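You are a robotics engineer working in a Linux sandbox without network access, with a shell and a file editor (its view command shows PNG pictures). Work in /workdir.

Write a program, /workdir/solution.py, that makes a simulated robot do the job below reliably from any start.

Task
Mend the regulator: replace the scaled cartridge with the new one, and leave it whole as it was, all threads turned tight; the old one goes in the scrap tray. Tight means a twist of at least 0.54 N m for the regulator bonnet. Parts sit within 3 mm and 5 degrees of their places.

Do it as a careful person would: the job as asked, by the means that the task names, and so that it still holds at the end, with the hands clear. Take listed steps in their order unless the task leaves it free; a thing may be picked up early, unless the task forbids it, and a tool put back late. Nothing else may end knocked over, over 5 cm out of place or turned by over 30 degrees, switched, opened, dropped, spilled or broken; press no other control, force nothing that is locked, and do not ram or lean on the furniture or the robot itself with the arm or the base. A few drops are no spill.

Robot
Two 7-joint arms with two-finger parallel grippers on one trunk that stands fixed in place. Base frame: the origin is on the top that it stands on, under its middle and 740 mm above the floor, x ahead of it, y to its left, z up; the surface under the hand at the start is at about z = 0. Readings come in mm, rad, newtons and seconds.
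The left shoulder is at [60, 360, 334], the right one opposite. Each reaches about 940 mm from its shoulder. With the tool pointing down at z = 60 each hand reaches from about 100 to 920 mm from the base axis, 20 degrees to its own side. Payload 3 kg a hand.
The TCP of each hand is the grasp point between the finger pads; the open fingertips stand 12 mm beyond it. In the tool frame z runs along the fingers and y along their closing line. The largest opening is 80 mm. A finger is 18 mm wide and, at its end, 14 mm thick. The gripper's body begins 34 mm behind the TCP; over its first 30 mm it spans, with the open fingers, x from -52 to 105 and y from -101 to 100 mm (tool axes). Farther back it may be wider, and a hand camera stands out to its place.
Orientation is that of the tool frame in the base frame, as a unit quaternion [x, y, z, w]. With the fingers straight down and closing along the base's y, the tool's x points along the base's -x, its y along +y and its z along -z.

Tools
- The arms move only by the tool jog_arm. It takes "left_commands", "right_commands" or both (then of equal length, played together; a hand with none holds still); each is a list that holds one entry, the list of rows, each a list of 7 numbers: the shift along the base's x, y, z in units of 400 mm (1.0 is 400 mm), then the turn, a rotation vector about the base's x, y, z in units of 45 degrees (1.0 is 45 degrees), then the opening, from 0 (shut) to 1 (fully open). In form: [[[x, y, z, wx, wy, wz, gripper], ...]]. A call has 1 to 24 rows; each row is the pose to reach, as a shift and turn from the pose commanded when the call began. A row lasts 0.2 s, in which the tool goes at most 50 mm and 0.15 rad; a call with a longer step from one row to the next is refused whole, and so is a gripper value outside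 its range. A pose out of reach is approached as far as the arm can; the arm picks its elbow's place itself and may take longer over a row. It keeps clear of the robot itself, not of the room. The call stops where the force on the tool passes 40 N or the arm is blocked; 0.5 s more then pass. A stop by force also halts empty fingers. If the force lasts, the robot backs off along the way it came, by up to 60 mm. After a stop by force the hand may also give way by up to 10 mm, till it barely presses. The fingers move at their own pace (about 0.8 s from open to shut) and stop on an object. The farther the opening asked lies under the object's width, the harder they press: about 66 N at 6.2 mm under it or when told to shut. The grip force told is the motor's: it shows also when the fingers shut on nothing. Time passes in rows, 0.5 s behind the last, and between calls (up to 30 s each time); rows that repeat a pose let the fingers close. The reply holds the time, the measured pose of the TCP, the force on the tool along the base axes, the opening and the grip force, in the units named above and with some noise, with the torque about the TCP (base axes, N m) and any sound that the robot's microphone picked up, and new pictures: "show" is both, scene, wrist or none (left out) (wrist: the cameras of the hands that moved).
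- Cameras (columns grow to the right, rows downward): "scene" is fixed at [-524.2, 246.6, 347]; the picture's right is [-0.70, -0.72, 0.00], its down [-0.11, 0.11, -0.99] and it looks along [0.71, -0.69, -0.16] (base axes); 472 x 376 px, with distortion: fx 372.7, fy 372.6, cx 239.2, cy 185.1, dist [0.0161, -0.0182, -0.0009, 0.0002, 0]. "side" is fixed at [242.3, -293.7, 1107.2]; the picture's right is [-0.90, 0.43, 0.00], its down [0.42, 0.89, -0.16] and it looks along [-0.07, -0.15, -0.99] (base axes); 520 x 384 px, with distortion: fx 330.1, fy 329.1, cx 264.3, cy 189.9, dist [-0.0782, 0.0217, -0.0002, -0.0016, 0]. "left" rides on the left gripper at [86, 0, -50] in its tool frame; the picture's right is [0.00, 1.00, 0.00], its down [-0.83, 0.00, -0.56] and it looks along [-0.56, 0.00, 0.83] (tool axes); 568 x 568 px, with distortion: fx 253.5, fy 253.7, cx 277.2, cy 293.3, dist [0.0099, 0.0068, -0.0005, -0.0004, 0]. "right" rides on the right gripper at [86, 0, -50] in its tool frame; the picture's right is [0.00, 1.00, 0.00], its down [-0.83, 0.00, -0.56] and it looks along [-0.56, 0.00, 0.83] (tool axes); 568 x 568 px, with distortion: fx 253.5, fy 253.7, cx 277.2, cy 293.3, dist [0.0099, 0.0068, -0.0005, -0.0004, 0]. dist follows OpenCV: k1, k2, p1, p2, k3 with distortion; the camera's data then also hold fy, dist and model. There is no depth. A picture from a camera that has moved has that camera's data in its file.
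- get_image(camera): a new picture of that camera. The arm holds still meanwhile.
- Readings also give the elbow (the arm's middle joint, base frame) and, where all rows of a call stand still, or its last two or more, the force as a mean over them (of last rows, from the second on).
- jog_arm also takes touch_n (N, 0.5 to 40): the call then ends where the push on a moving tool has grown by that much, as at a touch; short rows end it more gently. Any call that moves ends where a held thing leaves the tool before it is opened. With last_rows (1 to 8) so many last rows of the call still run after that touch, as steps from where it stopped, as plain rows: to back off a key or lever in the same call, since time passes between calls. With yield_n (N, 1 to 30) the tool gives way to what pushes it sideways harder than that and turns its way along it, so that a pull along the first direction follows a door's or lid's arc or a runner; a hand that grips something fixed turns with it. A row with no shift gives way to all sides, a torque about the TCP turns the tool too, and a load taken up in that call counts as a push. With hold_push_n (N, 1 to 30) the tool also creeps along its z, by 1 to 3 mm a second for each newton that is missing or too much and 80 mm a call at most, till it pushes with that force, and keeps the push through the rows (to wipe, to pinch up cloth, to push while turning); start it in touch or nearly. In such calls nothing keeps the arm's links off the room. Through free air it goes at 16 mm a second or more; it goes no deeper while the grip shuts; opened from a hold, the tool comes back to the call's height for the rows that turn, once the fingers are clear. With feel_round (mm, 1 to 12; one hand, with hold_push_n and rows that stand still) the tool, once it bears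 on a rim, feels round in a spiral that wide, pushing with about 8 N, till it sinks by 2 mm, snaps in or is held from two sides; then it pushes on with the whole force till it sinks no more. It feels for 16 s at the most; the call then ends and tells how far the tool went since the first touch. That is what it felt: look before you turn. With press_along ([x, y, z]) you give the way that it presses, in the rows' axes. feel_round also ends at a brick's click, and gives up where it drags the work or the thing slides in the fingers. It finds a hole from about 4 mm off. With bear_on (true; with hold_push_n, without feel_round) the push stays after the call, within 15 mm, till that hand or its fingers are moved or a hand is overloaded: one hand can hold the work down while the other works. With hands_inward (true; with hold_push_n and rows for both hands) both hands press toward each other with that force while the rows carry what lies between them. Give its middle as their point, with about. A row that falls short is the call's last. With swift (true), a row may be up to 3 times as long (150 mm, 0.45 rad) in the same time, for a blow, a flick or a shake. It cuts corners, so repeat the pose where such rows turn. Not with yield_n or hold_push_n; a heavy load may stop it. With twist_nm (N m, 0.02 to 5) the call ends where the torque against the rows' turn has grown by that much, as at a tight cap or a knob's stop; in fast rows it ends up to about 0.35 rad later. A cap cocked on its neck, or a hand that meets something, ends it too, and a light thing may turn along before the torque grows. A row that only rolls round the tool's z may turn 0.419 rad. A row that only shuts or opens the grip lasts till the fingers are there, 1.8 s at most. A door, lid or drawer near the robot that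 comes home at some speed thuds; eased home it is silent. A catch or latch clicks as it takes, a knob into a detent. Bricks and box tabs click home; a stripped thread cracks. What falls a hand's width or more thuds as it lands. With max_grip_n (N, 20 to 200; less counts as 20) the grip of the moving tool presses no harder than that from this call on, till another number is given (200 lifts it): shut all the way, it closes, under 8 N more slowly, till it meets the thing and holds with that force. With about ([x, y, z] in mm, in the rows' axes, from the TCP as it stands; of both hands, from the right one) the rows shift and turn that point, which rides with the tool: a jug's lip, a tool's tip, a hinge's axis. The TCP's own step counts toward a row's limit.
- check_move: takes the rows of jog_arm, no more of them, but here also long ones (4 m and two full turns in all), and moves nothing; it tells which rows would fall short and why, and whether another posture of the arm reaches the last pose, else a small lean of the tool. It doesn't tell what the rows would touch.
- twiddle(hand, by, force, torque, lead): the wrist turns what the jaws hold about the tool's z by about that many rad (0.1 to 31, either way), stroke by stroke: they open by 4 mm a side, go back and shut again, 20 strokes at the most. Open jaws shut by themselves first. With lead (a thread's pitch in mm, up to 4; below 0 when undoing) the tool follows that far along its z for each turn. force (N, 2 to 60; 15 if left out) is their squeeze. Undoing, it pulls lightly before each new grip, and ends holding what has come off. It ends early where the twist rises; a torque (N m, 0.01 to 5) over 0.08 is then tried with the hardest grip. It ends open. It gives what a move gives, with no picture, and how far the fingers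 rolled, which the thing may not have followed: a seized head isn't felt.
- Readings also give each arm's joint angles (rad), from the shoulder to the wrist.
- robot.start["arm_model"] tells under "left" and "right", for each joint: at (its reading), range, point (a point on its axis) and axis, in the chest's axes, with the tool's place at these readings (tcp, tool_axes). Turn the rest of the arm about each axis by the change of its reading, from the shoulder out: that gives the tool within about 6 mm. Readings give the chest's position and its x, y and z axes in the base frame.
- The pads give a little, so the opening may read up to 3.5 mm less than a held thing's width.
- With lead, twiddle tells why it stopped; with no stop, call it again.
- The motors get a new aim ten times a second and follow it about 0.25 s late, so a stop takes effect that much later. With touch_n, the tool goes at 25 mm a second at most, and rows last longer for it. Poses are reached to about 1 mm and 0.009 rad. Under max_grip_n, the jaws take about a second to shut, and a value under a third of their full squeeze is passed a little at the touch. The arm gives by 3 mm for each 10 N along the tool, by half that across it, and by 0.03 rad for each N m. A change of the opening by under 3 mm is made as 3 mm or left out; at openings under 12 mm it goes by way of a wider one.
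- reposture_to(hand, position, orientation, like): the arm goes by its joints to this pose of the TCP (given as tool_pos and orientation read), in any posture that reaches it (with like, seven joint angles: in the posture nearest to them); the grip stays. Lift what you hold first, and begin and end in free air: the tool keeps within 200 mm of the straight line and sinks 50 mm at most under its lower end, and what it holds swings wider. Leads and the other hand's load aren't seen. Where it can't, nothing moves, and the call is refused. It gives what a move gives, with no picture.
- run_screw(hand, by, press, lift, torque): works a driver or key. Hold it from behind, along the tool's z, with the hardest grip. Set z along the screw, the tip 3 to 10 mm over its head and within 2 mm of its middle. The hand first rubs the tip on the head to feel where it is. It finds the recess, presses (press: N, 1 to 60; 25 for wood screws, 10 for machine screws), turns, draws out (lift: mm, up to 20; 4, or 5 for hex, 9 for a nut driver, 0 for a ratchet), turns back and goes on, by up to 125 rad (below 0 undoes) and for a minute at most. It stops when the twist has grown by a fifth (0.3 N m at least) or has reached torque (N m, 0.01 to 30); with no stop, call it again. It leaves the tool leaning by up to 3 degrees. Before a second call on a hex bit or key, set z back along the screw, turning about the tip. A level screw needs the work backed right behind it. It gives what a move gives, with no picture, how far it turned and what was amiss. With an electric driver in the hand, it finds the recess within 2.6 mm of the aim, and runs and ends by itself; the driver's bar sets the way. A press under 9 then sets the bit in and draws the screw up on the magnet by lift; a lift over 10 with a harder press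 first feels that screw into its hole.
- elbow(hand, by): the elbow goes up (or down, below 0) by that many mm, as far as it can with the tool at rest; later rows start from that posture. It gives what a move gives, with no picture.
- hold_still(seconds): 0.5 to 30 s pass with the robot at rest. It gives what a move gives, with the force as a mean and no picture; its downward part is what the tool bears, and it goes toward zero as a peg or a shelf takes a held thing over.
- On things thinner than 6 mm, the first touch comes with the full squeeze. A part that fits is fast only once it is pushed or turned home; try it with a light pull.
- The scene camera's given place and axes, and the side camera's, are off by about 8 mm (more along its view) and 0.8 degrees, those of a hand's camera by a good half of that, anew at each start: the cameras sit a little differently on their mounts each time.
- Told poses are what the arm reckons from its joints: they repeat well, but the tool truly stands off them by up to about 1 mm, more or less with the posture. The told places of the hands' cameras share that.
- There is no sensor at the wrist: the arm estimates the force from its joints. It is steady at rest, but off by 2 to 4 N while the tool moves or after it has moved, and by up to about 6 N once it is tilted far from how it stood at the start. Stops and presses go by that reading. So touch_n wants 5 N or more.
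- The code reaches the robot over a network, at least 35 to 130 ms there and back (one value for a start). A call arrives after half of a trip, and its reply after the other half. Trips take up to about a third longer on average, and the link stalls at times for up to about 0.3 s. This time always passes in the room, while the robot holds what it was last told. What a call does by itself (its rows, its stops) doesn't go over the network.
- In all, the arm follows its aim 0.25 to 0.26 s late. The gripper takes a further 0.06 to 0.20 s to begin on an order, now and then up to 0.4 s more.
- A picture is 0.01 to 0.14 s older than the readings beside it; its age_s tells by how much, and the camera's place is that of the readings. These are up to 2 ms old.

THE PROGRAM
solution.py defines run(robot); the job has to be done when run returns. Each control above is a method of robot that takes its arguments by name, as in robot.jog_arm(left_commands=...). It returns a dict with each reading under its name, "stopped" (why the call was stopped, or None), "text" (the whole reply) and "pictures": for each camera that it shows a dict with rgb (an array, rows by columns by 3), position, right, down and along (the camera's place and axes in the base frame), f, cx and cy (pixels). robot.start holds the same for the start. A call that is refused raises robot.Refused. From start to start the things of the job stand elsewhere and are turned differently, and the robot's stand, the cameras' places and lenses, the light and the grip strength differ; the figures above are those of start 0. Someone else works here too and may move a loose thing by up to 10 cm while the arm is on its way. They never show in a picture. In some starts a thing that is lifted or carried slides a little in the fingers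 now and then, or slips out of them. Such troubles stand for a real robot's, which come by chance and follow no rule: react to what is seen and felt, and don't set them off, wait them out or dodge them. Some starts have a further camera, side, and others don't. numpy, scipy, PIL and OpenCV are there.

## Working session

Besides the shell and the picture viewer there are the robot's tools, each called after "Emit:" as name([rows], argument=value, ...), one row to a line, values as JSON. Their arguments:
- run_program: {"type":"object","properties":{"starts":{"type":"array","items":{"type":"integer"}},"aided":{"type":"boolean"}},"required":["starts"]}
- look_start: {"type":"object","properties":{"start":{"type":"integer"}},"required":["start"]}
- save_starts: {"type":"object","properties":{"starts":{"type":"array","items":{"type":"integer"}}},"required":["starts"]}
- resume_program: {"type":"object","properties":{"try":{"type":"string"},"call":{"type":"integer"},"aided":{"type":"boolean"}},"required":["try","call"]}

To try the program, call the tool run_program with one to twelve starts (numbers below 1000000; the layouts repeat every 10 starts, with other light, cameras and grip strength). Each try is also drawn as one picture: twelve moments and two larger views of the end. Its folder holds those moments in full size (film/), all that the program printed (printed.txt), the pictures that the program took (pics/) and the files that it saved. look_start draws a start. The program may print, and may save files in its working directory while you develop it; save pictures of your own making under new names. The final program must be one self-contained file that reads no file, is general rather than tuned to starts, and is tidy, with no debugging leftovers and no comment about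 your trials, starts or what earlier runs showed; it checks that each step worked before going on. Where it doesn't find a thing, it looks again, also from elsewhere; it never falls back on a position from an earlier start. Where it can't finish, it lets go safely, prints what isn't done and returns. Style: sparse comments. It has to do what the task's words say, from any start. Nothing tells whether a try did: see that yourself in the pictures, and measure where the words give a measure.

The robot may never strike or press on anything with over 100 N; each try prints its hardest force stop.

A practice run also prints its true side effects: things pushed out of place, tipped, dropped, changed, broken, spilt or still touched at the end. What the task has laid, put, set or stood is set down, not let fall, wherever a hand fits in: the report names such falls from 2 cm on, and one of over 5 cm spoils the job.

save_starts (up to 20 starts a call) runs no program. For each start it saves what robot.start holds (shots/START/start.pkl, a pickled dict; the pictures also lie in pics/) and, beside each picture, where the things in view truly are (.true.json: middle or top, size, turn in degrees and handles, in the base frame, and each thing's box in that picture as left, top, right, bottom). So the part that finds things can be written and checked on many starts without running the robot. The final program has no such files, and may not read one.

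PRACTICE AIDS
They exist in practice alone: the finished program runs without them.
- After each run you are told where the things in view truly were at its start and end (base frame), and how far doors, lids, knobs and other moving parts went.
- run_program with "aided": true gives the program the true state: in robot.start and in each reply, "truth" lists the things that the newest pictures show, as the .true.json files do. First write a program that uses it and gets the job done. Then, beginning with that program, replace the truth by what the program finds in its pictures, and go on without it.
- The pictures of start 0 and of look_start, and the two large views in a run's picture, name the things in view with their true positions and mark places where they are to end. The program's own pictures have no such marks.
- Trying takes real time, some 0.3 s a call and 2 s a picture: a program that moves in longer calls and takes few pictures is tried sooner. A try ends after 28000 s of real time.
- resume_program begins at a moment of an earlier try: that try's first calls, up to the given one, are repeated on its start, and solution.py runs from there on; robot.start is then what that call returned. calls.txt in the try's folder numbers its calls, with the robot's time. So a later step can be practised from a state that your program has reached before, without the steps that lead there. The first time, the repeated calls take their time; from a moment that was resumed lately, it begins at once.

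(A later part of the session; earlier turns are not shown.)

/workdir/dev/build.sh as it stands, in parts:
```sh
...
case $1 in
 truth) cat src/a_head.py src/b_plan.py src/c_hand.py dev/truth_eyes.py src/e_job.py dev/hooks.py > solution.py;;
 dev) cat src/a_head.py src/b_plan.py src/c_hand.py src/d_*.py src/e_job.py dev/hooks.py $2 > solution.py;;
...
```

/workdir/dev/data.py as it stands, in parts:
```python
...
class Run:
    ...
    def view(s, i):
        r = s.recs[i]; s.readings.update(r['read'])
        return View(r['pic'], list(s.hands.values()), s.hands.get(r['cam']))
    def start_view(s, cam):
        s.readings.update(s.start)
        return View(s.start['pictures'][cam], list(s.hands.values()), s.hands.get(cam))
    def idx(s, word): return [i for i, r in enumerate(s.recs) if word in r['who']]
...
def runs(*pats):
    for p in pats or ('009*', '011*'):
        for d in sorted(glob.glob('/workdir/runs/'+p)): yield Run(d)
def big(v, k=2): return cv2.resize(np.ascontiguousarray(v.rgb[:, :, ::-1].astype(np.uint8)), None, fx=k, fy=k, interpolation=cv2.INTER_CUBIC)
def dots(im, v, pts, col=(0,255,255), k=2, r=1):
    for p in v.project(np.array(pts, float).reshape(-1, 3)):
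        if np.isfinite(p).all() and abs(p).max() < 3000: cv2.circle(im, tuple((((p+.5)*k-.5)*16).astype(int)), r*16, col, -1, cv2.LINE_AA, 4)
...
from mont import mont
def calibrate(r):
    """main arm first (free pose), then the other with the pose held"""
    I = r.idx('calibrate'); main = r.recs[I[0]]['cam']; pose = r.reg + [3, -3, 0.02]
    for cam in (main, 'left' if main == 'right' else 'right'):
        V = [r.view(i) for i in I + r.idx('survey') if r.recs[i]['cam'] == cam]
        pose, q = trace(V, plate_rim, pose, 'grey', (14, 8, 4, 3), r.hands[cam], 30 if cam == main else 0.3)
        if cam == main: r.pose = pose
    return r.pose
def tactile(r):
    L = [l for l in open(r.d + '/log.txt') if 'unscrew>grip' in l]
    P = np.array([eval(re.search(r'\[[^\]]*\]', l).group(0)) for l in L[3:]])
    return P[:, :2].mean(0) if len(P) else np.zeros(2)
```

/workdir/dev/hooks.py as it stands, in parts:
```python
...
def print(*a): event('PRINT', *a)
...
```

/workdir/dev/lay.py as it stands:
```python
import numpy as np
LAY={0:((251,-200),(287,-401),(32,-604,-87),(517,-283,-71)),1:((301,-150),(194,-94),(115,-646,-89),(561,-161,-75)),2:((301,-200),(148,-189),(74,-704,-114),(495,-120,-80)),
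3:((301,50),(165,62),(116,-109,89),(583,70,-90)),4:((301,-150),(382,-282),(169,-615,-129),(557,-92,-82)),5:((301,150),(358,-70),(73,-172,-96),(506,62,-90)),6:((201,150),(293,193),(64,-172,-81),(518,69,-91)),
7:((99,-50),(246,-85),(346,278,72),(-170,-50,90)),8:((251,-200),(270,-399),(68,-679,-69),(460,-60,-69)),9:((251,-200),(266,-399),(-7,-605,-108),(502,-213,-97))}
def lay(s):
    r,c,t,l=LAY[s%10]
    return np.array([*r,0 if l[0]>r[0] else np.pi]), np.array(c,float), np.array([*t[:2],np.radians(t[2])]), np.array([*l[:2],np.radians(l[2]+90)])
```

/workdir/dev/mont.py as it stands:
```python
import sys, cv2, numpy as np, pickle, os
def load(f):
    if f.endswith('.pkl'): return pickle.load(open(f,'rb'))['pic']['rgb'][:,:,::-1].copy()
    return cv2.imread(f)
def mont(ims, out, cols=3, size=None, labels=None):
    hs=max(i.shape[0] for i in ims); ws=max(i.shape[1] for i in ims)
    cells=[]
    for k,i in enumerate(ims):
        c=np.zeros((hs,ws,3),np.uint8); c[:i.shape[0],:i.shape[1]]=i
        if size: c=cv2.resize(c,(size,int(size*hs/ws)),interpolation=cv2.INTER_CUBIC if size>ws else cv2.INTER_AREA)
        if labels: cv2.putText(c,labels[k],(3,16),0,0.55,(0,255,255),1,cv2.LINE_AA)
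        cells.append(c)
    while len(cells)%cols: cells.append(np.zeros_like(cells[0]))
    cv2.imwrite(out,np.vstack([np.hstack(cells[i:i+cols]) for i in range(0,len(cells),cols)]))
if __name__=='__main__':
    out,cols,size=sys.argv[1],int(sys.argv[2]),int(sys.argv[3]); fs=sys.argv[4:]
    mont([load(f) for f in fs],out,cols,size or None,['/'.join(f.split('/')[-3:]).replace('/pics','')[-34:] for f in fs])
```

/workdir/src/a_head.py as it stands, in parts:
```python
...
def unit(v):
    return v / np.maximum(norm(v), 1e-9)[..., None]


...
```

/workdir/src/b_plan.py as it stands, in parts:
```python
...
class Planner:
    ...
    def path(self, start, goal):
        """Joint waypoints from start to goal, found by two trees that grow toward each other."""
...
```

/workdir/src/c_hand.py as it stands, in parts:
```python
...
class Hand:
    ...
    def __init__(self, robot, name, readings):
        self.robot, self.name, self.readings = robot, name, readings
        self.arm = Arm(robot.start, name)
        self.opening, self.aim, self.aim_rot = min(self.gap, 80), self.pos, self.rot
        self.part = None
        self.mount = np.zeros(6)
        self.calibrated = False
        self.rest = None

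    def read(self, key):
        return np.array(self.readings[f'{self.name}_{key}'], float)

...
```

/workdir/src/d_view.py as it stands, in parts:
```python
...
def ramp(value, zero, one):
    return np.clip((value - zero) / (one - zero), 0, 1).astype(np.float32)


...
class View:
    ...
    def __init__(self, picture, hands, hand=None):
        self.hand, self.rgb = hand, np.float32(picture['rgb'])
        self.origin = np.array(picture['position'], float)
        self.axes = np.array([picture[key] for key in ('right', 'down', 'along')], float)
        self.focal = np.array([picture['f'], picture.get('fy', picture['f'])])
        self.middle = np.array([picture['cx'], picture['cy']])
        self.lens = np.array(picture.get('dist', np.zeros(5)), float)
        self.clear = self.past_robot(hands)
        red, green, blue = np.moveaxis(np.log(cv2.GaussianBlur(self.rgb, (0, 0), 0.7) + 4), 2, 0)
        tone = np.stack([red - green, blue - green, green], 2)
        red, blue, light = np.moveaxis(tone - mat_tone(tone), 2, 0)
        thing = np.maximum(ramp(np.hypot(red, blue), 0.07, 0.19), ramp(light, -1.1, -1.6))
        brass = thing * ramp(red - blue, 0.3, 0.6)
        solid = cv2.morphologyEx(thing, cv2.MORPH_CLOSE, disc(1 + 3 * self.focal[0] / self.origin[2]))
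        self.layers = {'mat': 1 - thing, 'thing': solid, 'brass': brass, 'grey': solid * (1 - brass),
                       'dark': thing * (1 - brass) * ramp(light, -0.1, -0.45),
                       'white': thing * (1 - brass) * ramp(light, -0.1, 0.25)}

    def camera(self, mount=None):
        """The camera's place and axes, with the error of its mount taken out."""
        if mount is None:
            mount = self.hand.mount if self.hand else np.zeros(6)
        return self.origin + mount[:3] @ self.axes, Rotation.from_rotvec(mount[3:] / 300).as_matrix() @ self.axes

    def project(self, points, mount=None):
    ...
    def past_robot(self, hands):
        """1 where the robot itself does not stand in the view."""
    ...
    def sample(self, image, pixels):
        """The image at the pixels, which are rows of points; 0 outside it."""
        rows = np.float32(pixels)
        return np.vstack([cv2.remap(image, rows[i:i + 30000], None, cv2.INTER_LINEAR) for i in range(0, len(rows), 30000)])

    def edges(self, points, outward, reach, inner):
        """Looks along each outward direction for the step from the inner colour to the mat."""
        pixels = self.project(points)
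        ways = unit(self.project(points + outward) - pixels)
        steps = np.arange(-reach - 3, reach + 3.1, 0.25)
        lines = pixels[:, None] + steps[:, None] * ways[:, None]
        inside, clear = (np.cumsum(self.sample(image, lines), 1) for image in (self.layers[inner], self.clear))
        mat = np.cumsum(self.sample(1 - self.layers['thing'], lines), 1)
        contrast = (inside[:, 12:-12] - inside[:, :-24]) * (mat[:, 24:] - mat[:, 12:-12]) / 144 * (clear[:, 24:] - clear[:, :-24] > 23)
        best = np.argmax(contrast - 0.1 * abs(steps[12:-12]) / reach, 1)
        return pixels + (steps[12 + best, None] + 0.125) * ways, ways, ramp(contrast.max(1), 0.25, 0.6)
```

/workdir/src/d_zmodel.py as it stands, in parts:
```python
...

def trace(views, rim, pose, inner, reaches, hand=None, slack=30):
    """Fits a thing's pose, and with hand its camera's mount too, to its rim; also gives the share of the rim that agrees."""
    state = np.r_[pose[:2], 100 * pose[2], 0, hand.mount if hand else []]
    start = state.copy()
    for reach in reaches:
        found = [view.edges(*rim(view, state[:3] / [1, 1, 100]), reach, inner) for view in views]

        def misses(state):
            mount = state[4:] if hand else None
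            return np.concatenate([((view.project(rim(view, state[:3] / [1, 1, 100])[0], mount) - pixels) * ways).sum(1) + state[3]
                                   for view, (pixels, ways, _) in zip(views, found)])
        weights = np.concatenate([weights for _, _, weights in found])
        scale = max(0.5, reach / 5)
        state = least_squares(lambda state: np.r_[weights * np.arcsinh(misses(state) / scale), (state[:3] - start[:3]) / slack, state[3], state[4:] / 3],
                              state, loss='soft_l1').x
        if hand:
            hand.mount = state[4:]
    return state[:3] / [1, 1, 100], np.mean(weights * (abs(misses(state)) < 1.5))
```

View /workdir/view/m1.png

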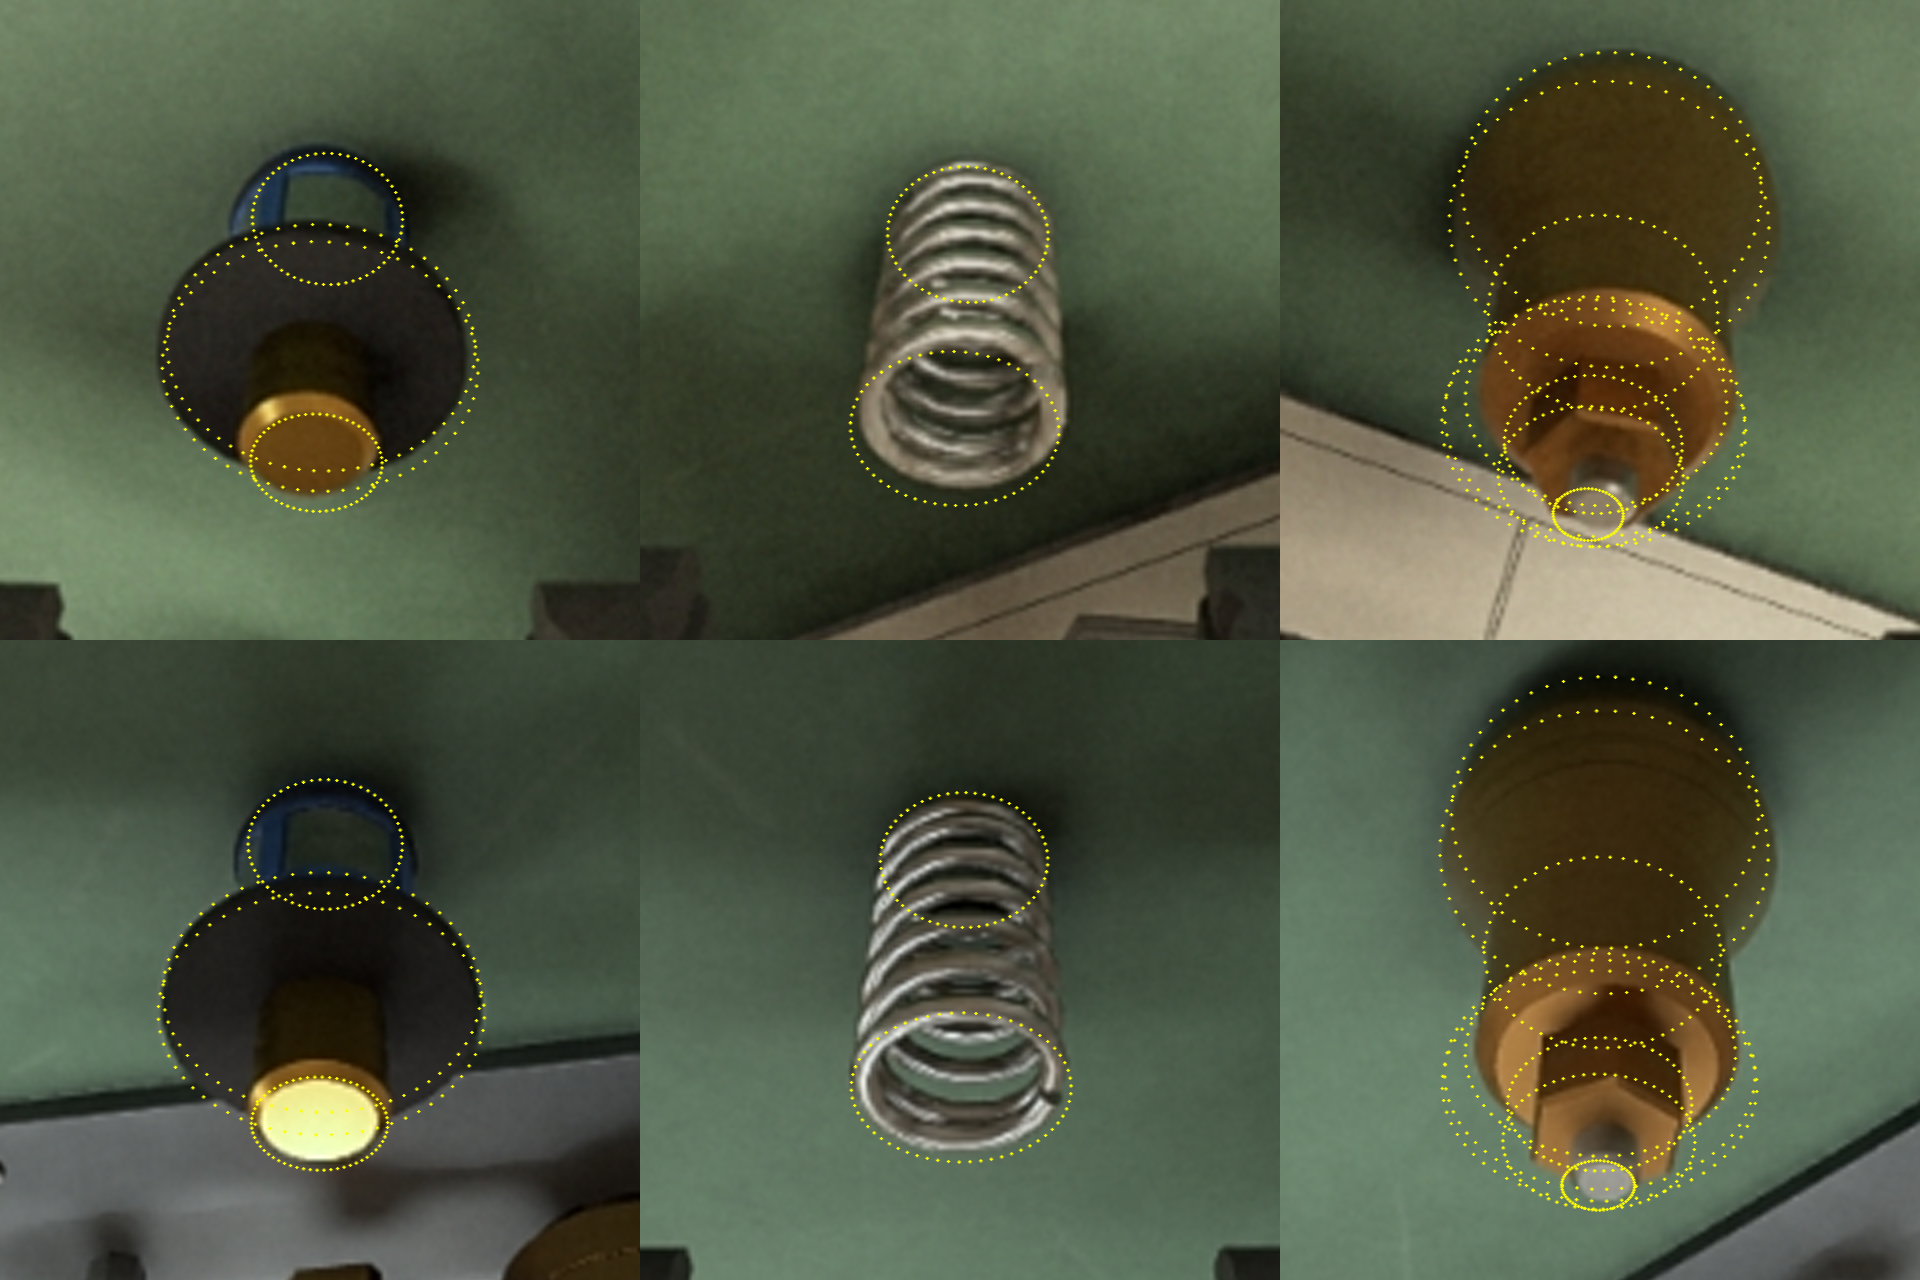

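```bash
cd /workdir; cat > /tmp/v2.py <<'E'
import sys; sys.path.insert(0,'/workdir/dev')
from data import *
ims=[]
for r in runs('011_start23','011_start26','011_start31'):
    calibrate(r)
    i=r.idx('fit_spring>pick')[-1]; v=r.view(i); h=v.hand
    im=big(v,6)
    for s in (-1,1):
        g=h.gap/2
        P=[(x,s*(g+y),z) for x in (-9,9) for y in (0,14) for z in np.arange(-12,12.1,2)]+[(x,s*(g+y),12) for x in (-9,9) for y in range(0,15,2)]+[(x,s*(g+y),12) for x in range(-9,10,2) for y in (0,14)]
        dots(im,v,h.pos+np.array(P)@h.rot.T,k=6,r=1)
    ims.append(im[2150:2800,700:2650])
cv2.imwrite('view/m1.png',np.clip(255*(np.vstack(ims)/255.)**0.6,0,255).astype(np.uint8))
E
python3 /tmp/v2.py
```

```text
(no output)
```

View /workdir/view/m1.png

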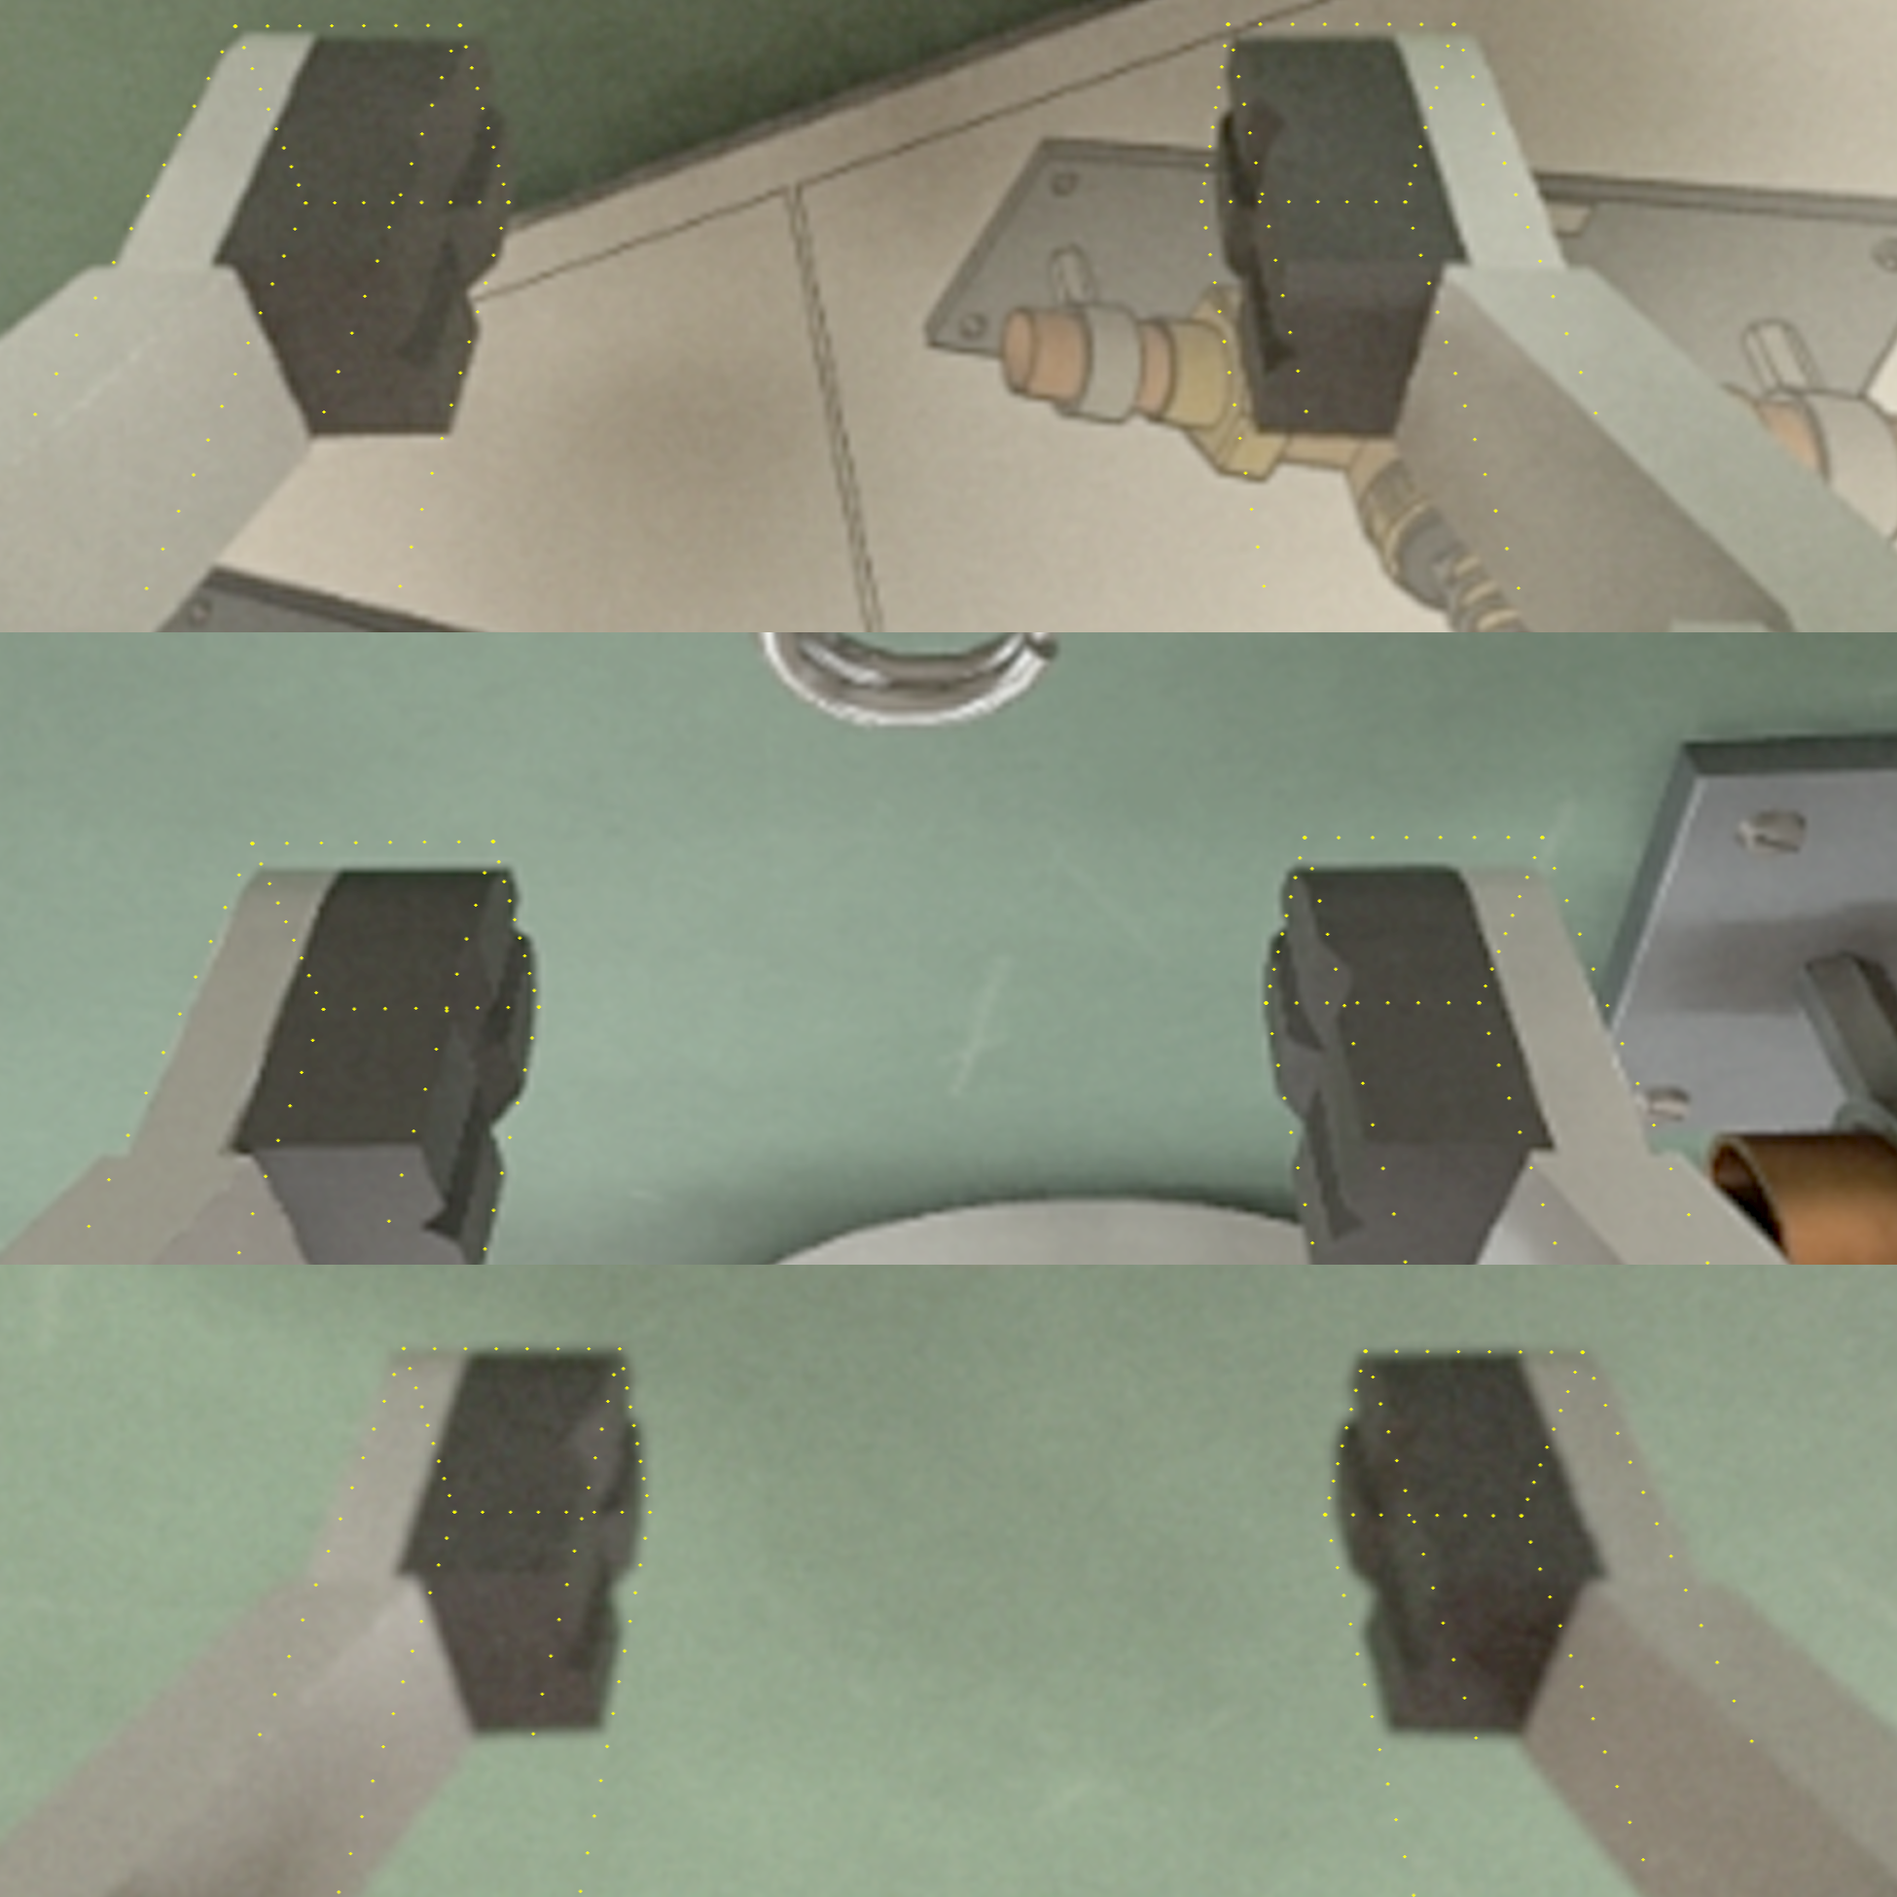

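```bash
cd /workdir; python3 - <<'E'
s=open('src/d_view.py').read()
a=s.index("    def edges(")
s=s[:a]+'''    def edges(self, points, outward, reach, inner, outer, masked=True):
        """Looks along each outward direction for the step from the inner layer to the outer; gives places, directions and weights."""
        pixels = self.project(points)
        ways = unit(self.project(points + outward) - pixels)
        steps = np.arange(-reach - 3, reach + 3.1, 0.25)
        lines = pixels[:, None] + steps[:, None] * ways[:, None]
        inside, outside, clear = (np.cumsum(self.sample(image, lines), 1) for image in (self.layers[inner], self.layers[outer], self.clear))
        contrast = (inside[:, 12:-12] - inside[:, :-24]) * (outside[:, 24:] - outside[:, 12:-12]) / 144
        if masked:
            contrast *= clear[:, 24:] - clear[:, :-24] > 23
        best = np.argmax(contrast - 0.1 * abs(steps[12:-12]) / reach, 1)
        return pixels + (steps[12 + best, None] + 0.125) * ways, ways, ramp(contrast.max(1), 0.25, 0.6)
'''
s=s.replace("""        self.layers = {'mat': 1 - thing, 'thing': solid,""","""        black = ramp(light, -0.45, -1.0)
        self.layers = {'mat': 1 - solid, 'thing': solid, 'black': black, 'lit': 1 - black,""")
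s=s.replace("""        self.clear = self.past_robot(hands)
""","""        self.clear = self.past_robot(hands)
        self.tool = hand and (hand.pos, hand.rot, hand.gap)
""")
open('src/d_view.py','w').write(s)
s=open('src/d_zmodel.py').read()
a=s.index("def trace(")
s=s[:a]+'''PAD = [9, 12, 9.5, -9, -8, 0]
def pad_rim(view):
    """Points on the edges of the black finger pads, and their outward directions."""
    position, orientation, gap = view.tool
    fx, fz, t, bx, bz, i = PAD
    sides = [((fx, 1.5, fz), (fx, 8, fz), (0, 0, 1)), ((bx, 1.5, bz), (bx, 8, bz), (0, 0, -1)),
             ((9, t, -5), (9, t, 8), (0, 1, 0)), ((-9, i, -7), (-9, i, -4), (0, -1, 0)), ((-9, i, 4), (-9, i, 9), (0, -1, 0))]
    points = np.vstack([np.linspace(a, b, 5) for a, b, _ in sides]) + [0, gap / 2, 0]
    outward = np.repeat([way for _, _, way in sides], 5, 0)
    return (position + np.vstack([points, points * [1, -1, 1]]) @ orientation.T, np.vstack([outward, outward * [1, -1, 1]]) @ orientation.T)


def find_mount(views):
    """The error of a hand camera's mount, from where the pads stand in its pictures."""
    def likeness(mount):
        return sum((view.sample(view.layers['black'], view.project(points - 2 * outward, mount)[None])
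                    - view.sample(view.layers['black'], view.project(points + 2 * outward, mount)[None])).sum()
                   for view, (points, outward) in zip(views, rims))
    rims, hand = [pad_rim(view) for view in views], views[0].hand
    hand.mount = max((np.array([x, y, z, 0, 0, 0.]) for x in range(-14, 15, 2) for y in range(-14, 15, 2) for z in range(-24, 25, 6)), key=likeness)
    for reach in (6, 4, 2):
        found = [view.edges(*rim, reach, 'black', 'lit', False) for view, rim in zip(views, rims)]

        def misses(mount):
            return np.concatenate([weights * np.arcsinh(((view.project(points, mount) - pixels) * ways).sum(1))
                                   for view, (points, _), (pixels, ways, weights) in zip(views, rims, found)])
        hand.mount = least_squares(lambda mount: np.r_[misses(mount) / len(views) ** 0.5, mount / [4, 4, 8, 1.5, 1.5, 1.5]], hand.mount, loss='soft_l1').x


def trace(views, rim, pose, inner, reaches):
    """Fits a thing's pose to its rim against the mat; also gives the share of the rim that agrees."""
    scale = np.array([1, 1, 50, 1.0])
    start = state = np.r_[pose, 0] * scale
    for reach in reaches:
        found = [view.edges(*rim(view, (state / scale)[:3]), reach, inner, 'mat') for view in views]
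        weights = np.concatenate([weights for _, _, weights in found])

        def misses(state):
            return np.concatenate([((view.project(rim(view, (state / scale)[:3])[0]) - pixels) * ways).sum(1) + state[3]
                                   for view, (pixels, ways, _) in zip(views, found)])
        state = least_squares(lambda state: np.r_[weights * np.arcsinh(misses(state) / max(0.7, reach / 4)), (state - start) / [20, 20, 20, 1]],
                              state, loss='soft_l1').x
    return (state / scale)[:3], np.mean(weights * (abs(misses(state)) < 2))
'''
open('src/d_zmodel.py','w').write(s)
s=open('dev/data.py').read()
a=s.index("def calibrate(r)"); b=s.index("def tactile")
s=s[:a]+'''def calibrate(r):
    for cam in ('right', 'left'):
        find_mount([r.start_view(cam)] + [r.view(i) for i in r.idx('survey') if r.recs[i]['cam'] == cam])
'''+s[b:]
open('dev/data.py','w').write(s)
E
cat > /tmp/v2.py <<'E'
import sys; sys.path.insert(0,'/workdir/dev')
from data import *
import warnings; warnings.simplefilter('ignore')
A=[]
for r in runs('011*'):
    t=time.time(); calibrate(r); t=time.time()-t
    I=r.idx('calibrate'); cam=r.recs[I[0]]['cam']; h=r.hands[cam]
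    E=[trace([r.view(i)],plate_rim,r.reg+[3,-3,0.02],'grey',(14,8,4,3))[0][:2]-tactile(r) for i in I[:3]]
    R=[]
    for i in r.idx('survey')+r.idx('locate'):
        v=r.view(i)
        if v.hand.gap<40: continue
        pts,out=pad_rim(v); px,w,wt=v.edges(pts,out,3,'black','lit',False)
        m=((px-v.project(pts))*w).sum(1); m[wt<.5]=np.nan; R.append(np.nanmean(m.reshape(-1,5),1))
    A.append(np.nanmedian(R,0))
    print(r.n,'%.1fs'%t,h.mount,np.ravel(E)); print('       ',A[-1])
print(np.mean(A,0))
E
python3 /tmp/v2.py
```

```text
22 1.6s [-1.31 -0.9   1.44  0.08 -0.07 -0.76] [1.9  0.93 0.14 1.39 0.34 0.38]
        [  nan  0.36 -0.47 -0.6  -1.38 -2.88 -0.97 -2.29 -2.87 -1.7 ]
23 1.5s [ 4.47  6.74 -0.04  0.23 -0.02  0.11] [-1.94  2.14 -1.19  0.31 -2.82  1.63]
        [ 0.38 -0.23 -0.38 -1.1  -1.08  1.   -0.74 -0.56 -1.23 -0.5 ]
24 1.5s [ 0.73 -0.26 -0.29  0.26 -0.24 -0.7 ] [ 1.7  -1.37  0.67  0.65  1.19 -0.88]
        [  nan -0.48 -0.87 -0.83 -2.27  3.13 -1.12 -0.33 -1.3  -0.87]
25 1.6s [-4.61  0.76 -5.13  0.14 -0.06 -0.84] [-1.74  0.11 -1.32  2.35 -1.58  2.69]
        [ 0.87 -0.52 -1.75 -0.53 -0.95  2.   -0.69 -2.06 -0.57 -0.83]
26 1.5s [ 2.1  -3.67  3.87  0.07 -0.23 -0.1 ] [-0.84 -0.35 -2.36  1.31 -1.94 -0.35]
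        [  nan  0.23 -2.25 -2.75 -2.45   nan -0.08 -2.87  0.17 -0.48]
27 1.5s [ 1.98 -0.97 -4.63 -0.1  -0.35 -0.  ] [-4.49  3.76 -4.81 -0.88 -5.56  1.28]
        [ 1.75 -0.19  0.25  1.38 -0.2  -1.44 -1.08 -1.47 -0.07 -0.68]
28 1.5s [ 0.49 -0.98 -5.87  0.07 -0.27 -0.05] [ 3.16 -1.04 -0.11  2.47  2.1   0.58]
        [ 0.29 -0.06  0.78  0.87  1.18  0.13 -0.28 -1.31 -0.32 -1.67]
29 1.5s [ 0.16  2.31  0.96 -0.26  0.3   0.86] [-0.47 -1.61 -1.61 -0.07 -1.13 -1.84]
        [ 0.37  0.18 -0.38 -1.83 -1.17 -2.88 -0.02 -1.75  0.02 -0.75]
30 1.4s [ 1.46  3.55 -2.76  0.45  0.08  0.31] [ 0.67 -0.26 -1.3  -0.76 -1.08 -0.72]
        [  nan -1.13 -2.56  0.13 -0.4    nan -2.02  0.12 -0.98 -2.13]
31 1.4s [-3.45  1.73 -4.22  0.37  0.2  -0.15] [-1.01 -2.66 -0.29 -0.87 -1.09 -2.71]
        [-1.38 -1.5  -1.13  0.2  -0.43 -1.88 -1.63  2.94 -2.67 -2.53]
33 1.4s [10.19  7.21  9.57 -0.05 -0.45 -0.24] [ 0.13 -2.34  1.38  0.05  0.98 -0.99]
        [-1.37  0.19 -2.25 -0.79 -1.25   nan  1.07 -1.75  0.17 -0.62]
37 1.4s [3.36 4.34 4.72 0.25 0.26 1.91] [-0.68  0.31  0.36 -0.17 -0.47 -0.11]
        [-1.53  0.37 -0.18 -1.18 -2.47 -1.7  -0.08  0.5  -2.13 -1.97]
[  nan -0.23 -0.93 -0.59 -1.07   nan -0.64 -0.9  -0.98 -1.23]
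```

```bash
cd /workdir; cat > /tmp/v2.py <<'E'
import sys; sys.path.insert(0,'/workdir/dev')
from data import *
ims=[]
for r in runs('011_start22','011_start27','011_start31'):
    calibrate(r)
    for i in r.idx('survey')[2:4]:
        v=r.view(i); im=big(v,3); pts,out=pad_rim(v); dots(im,v,pts,k=3)
        b=cv2.cvtColor(cv2.resize((v.layers['black']*255).astype(np.uint8),None,fx=3,fy=3),cv2.COLOR_GRAY2BGR)
        ims.append(np.vstack([im[1050:1420,250:1450],b[1050:1420,250:1450]]))
        p=v.project(v.tool[0]+np.array([[9,45,2],[9,-45,2],[0,45,-8],[9,52,2]])@v.tool[1].T).astype(int); print(r.n,[v.rgb[y,x].tolist() for x,y in p])
mont(ims,'view/m1.png',2,900)
E
python3 /tmp/v2.py
```

```text
22 [[49.0, 43.0, 38.0], [54.0, 49.0, 42.0], [41.0, 36.0, 33.0], [158.0, 149.0, 134.0]]
22 [[41.0, 34.0, 27.0], [48.0, 39.0, 31.0], [39.0, 34.0, 30.0], [137.0, 119.0, 97.0]]
27 [[32.0, 23.0, 17.0], [32.0, 25.0, 19.0], [43.0, 35.0, 31.0], [109.0, 86.0, 69.0]]
27 [[43.0, 32.0, 25.0], [38.0, 28.0, 20.0], [28.0, 21.0, 16.0], [91.0, 72.0, 54.0]]
31 [[35.0, 33.0, 27.0], [43.0, 39.0, 35.0], [36.0, 34.0, 30.0], [132.0, 126.0, 113.0]]
31 [[33.0, 29.0, 22.0], [36.0, 29.0, 24.0], [26.0, 22.0, 18.0], [116.0, 103.0, 85.0]]
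```

View /workdir/view/m1.png

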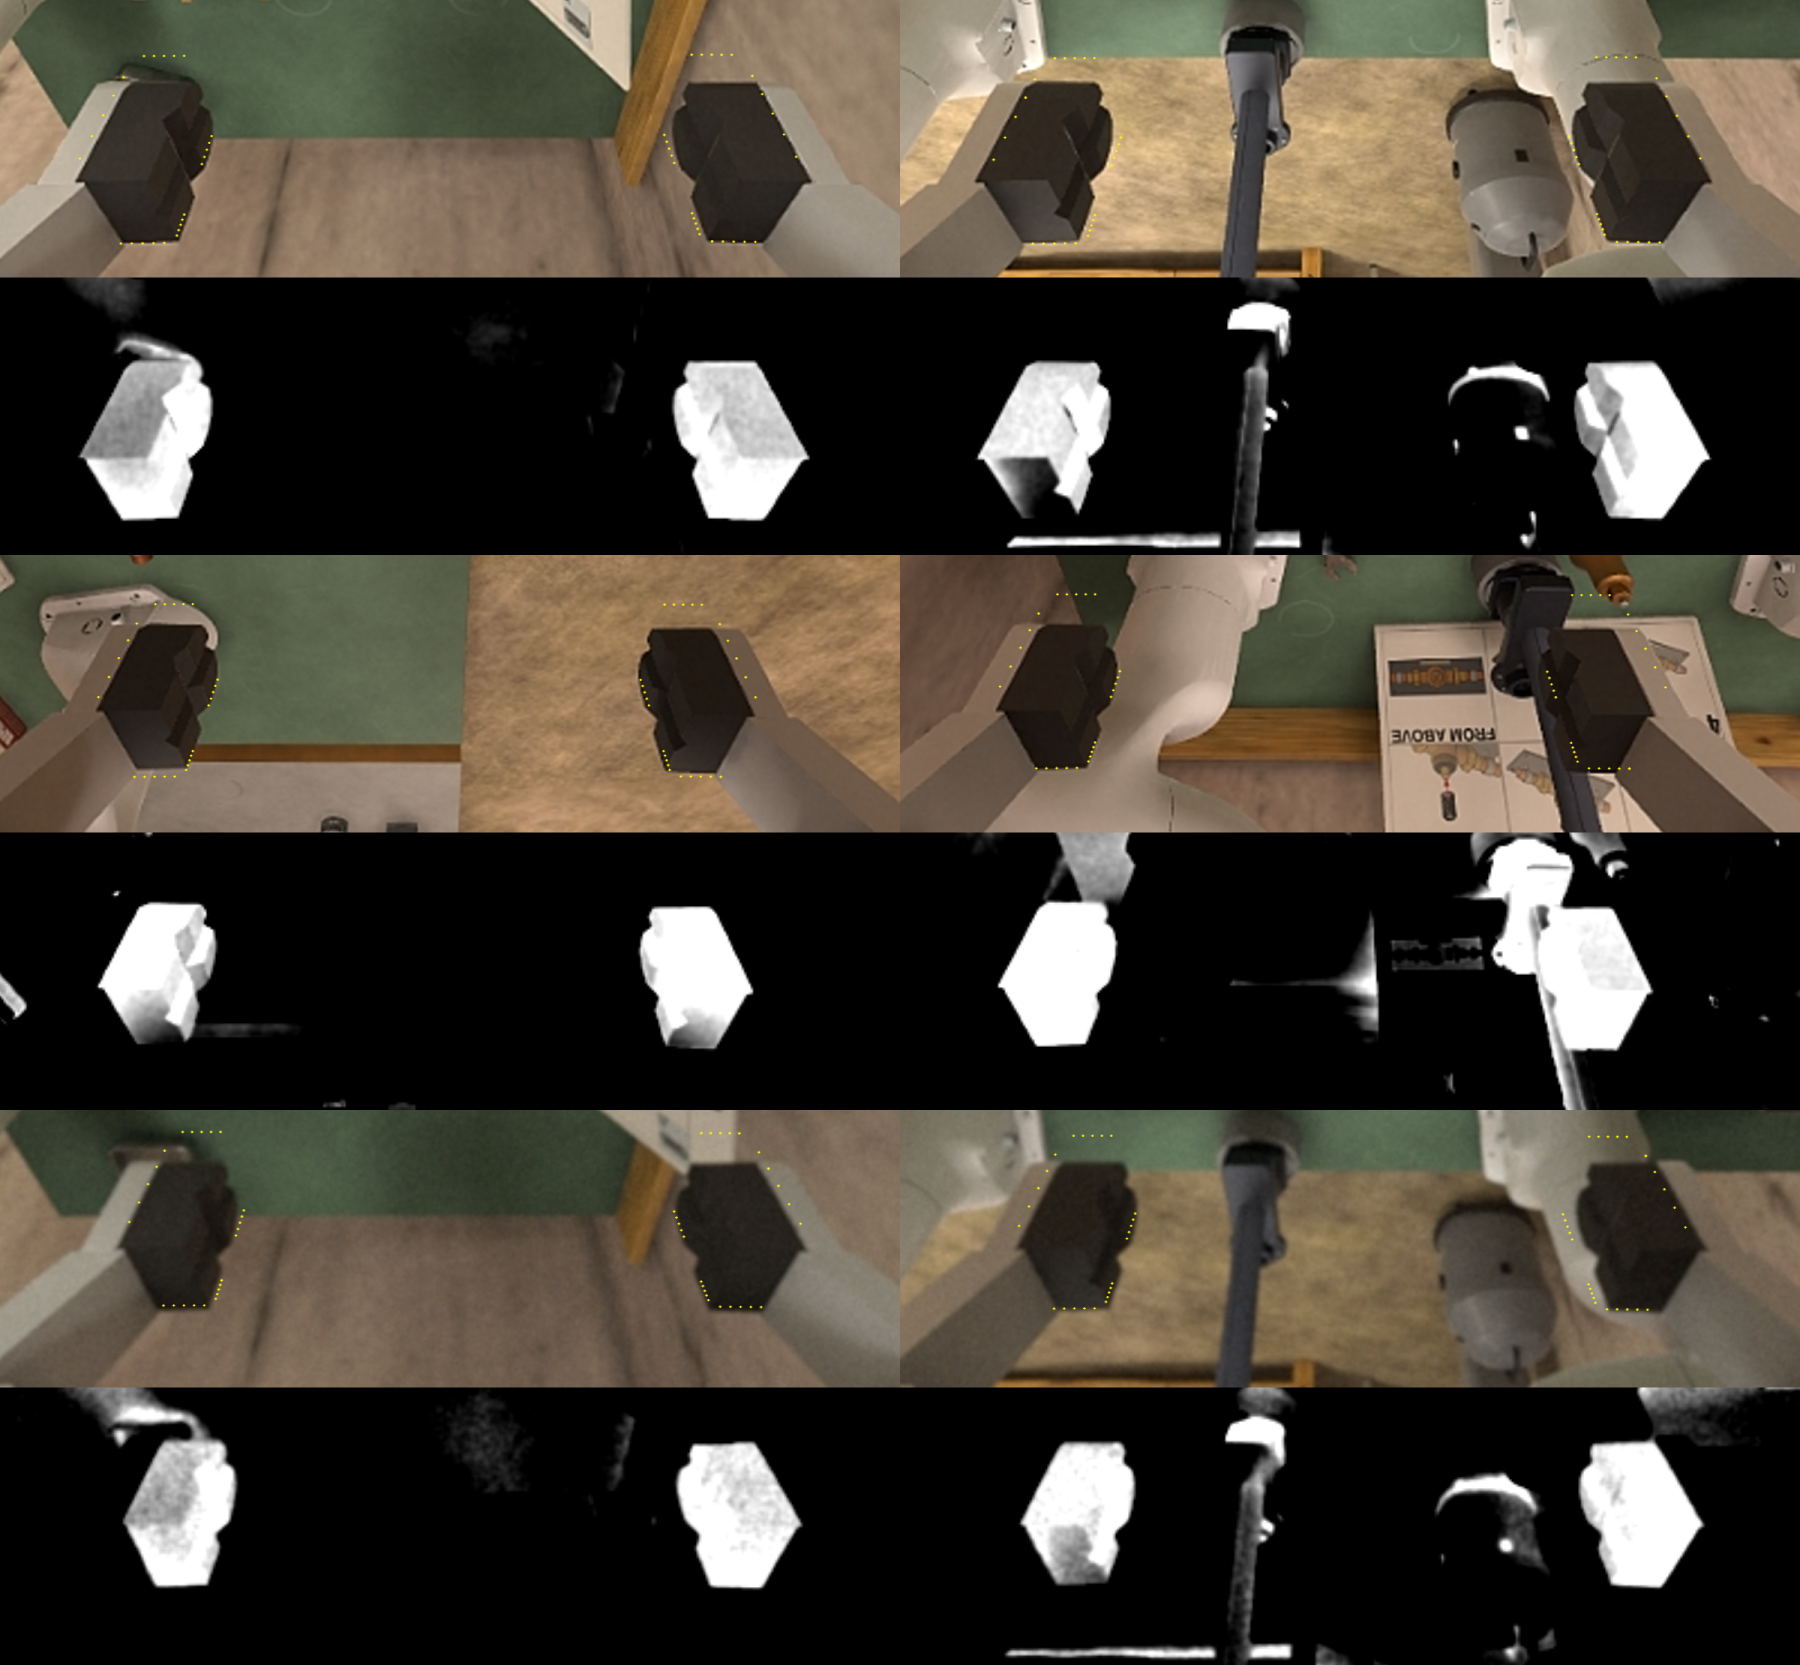

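```bash
cd /workdir; python3 - <<'E'
s=open('src/d_view.py').read()
s=s.replace("""        self.tool = hand and (hand.pos, hand.rot, hand.gap)
""","""        if hand:
            orientation = self.axes.T @ hand.camera_axes
            self.tool = self.origin - orientation @ hand.camera_place, orientation, hand.gap
""")
open('src/d_view.py','w').write(s)
s=open('src/c_hand.py').read()
s=s.replace("""        self.mount = np.zeros(6)
        self.calibrated = False
""","""        camera = robot.start['pictures'][name]
        self.camera_place = (camera['position'] - self.pos) @ self.rot
        self.camera_axes = np.array([camera[key] for key in ('right', 'down', 'along')]) @ self.rot
        self.mount = np.zeros(6)
""")
open('src/c_hand.py','w').write(s)
s=open('src/d_zmodel.py').read()
s=s.replace("PAD = [9, 12, 9.5, -9, -8, 0]","PAD = [9, 11, 9.5, -9, -5.5, 0]")
open('src/d_zmodel.py','w').write(s)
E
cat > /tmp/v2.py <<'E'
import sys; sys.path.insert(0,'/workdir/dev')
from data import *
import warnings; warnings.simplefilter('ignore')
A=[]
for r in runs('011*'):
    t=time.time(); calibrate(r); t=time.time()-t
    I=r.idx('calibrate'); cam=r.recs[I[0]]['cam']; h=r.hands[cam]
    E=[trace([r.view(i)],plate_rim,r.reg+[3,-3,0.02],'grey',(14,8,4,3))[0][:2]-tactile(r) for i in I[:3]]
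    R=[]
    for i in r.idx('survey')+r.idx('locate'):
        v=r.view(i)
        if v.hand.gap<40: continue
        pts,out=pad_rim(v); px,w,wt=v.edges(pts,out,3,'black','lit',False)
        m=((px-v.project(pts))*w).sum(1); m[wt<.5]=np.nan; R.append(np.nanmean(m.reshape(-1,5),1))
    A.append(np.nanmedian(R,0))
    print(r.n,'%.1fs'%t,h.camera_place,h.mount,np.ravel(E)); print('       ',A[-1])
print(np.mean(A,0))
E
python3 /tmp/v2.py
```

```text
22 1.5s [ 84.7   -0.03 -50.37] [-0.96 -3.55  1.72 -1.14  0.29  0.47] [ 2.72 -2.07  3.09  3.11  3.88  0.03]
        [ 0.83  0.05 -0.08 -1.81 -2.53  0.63  0.13  0.14 -1.5  -2.06]
23 1.6s [ 86.8   1.  -50.2] [ 3.99  5.65  1.48 -0.5   0.24  0.96] [-0.4   2.43 -1.42  1.34 -1.69  2.15]
        [-2.88  0.27 -1.2  -1.56 -2.06 -1.13 -0.15 -0.55 -1.87 -1.73]
24 1.5s [ 84.4   0.  -50.6] [ 1.85 -3.85 -0.2  -0.37 -0.65 -6.08] [-0.46 -5.32  5.81 -0.38  3.84 -4.97]
        [-1.31 -0.38 -0.07 -2.19 -2.59 -1.18 -2.87 -0.56 -2.75 -2.76]
25 1.6s [ 86.7   1.2 -50. ] [-5.42 -0.65 -3.83 -0.81  0.21 -0.1 ] [ 0.6   0.89 -2.33  3.87 -0.32  3.93]
        [ 0.12 -0.37 -0.45 -1.25 -1.87  0.02 -0.18 -0.27 -1.96 -2.25]
26 1.5s [ 87.3  -0.2 -50.4] [ 2.65 -6.06  7.   -0.33 -0.11 -0.17] [-0.21 -1.02 -0.79  1.32 -0.11  0.25]
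        [ 0.03  0.33 -0.48 -2.   -2.77 -0.45 -2.62 -0.47   nan -2.38]
27 1.7s [ 86.79   1.45 -50.7 ] [ 0.16 -4.8  -4.43 -0.19  0.38  2.27] [ 0.35  2.99 -1.49  3.07 -0.64  3.31]
        [ 0.13 -0.45  0.06 -2.17 -2.22  0.23 -2.88 -0.19 -2.88 -2.07]
28 1.5s [ 84.9  -0.1 -50.7] [ 1.41 -4.27 -3.18 -0.32 -0.23 -0.24] [ 2.32 -2.56  2.86  2.12  4.15 -0.43]
        [ 0.1   0.12  0.06 -2.87 -2.69  0.12  0.   -0.44 -1.87 -2.26]
29 1.4s [ 86.9   -0.83 -50.5 ] [ 1.32  2.12  3.51 -0.92  0.54  1.12] [-1.36 -0.88 -1.15 -1.47 -1.5  -1.7 ]
        [ 0.58  0.25 -0.28 -1.5  -1.78  0.65  0.22 -0.23 -1.5  -2.05]
30 1.7s [ 85.9  -1.4 -50.6] [ 3.05  2.1  -1.84 -0.6  -0.01  0.17] [-0.63 -2.18  1.5  -1.34  0.29 -2.65]
        [-2.87 -0.02 -0.53 -1.83 -1.9  -2.87 -0.12 -0.53 -2.06 -2.2 ]
31 1.4s [ 86.5  -1.3 -50.7] [-2.39 -0.88 -0.71 -0.17  0.1   0.05] [-1.45 -3.5   1.99 -1.57  0.5  -3.26]
        [-0.02 -1.3  -0.25 -2.88 -2.87  0.72  0.12  0.12 -2.87 -2.87]
33 1.5s [ 85.6  -0.7 -50.2] [10.41  3.56 11.67 -0.19 -0.14  0.34] [ 2.17 -3.4   2.65  1.53  3.9  -1.05]
        [ 0.1   0.15 -0.42 -1.5  -2.38  0.32  0.7  -0.56 -0.9  -2.25]
37 1.5s [ 88.     0.72 -49.88] [1.5  5.51 5.84 0.02 0.15 2.07] [ 0.08  2.45 -1.29  1.24 -1.04  2.1 ]
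        [ 0.13 -2.88  0.03  3.07 -2.56  0.38   nan -0.31   nan -2.25]
[-0.42 -0.35 -0.3  -1.54 -2.35 -0.21   nan -0.32   nan -2.26]
```

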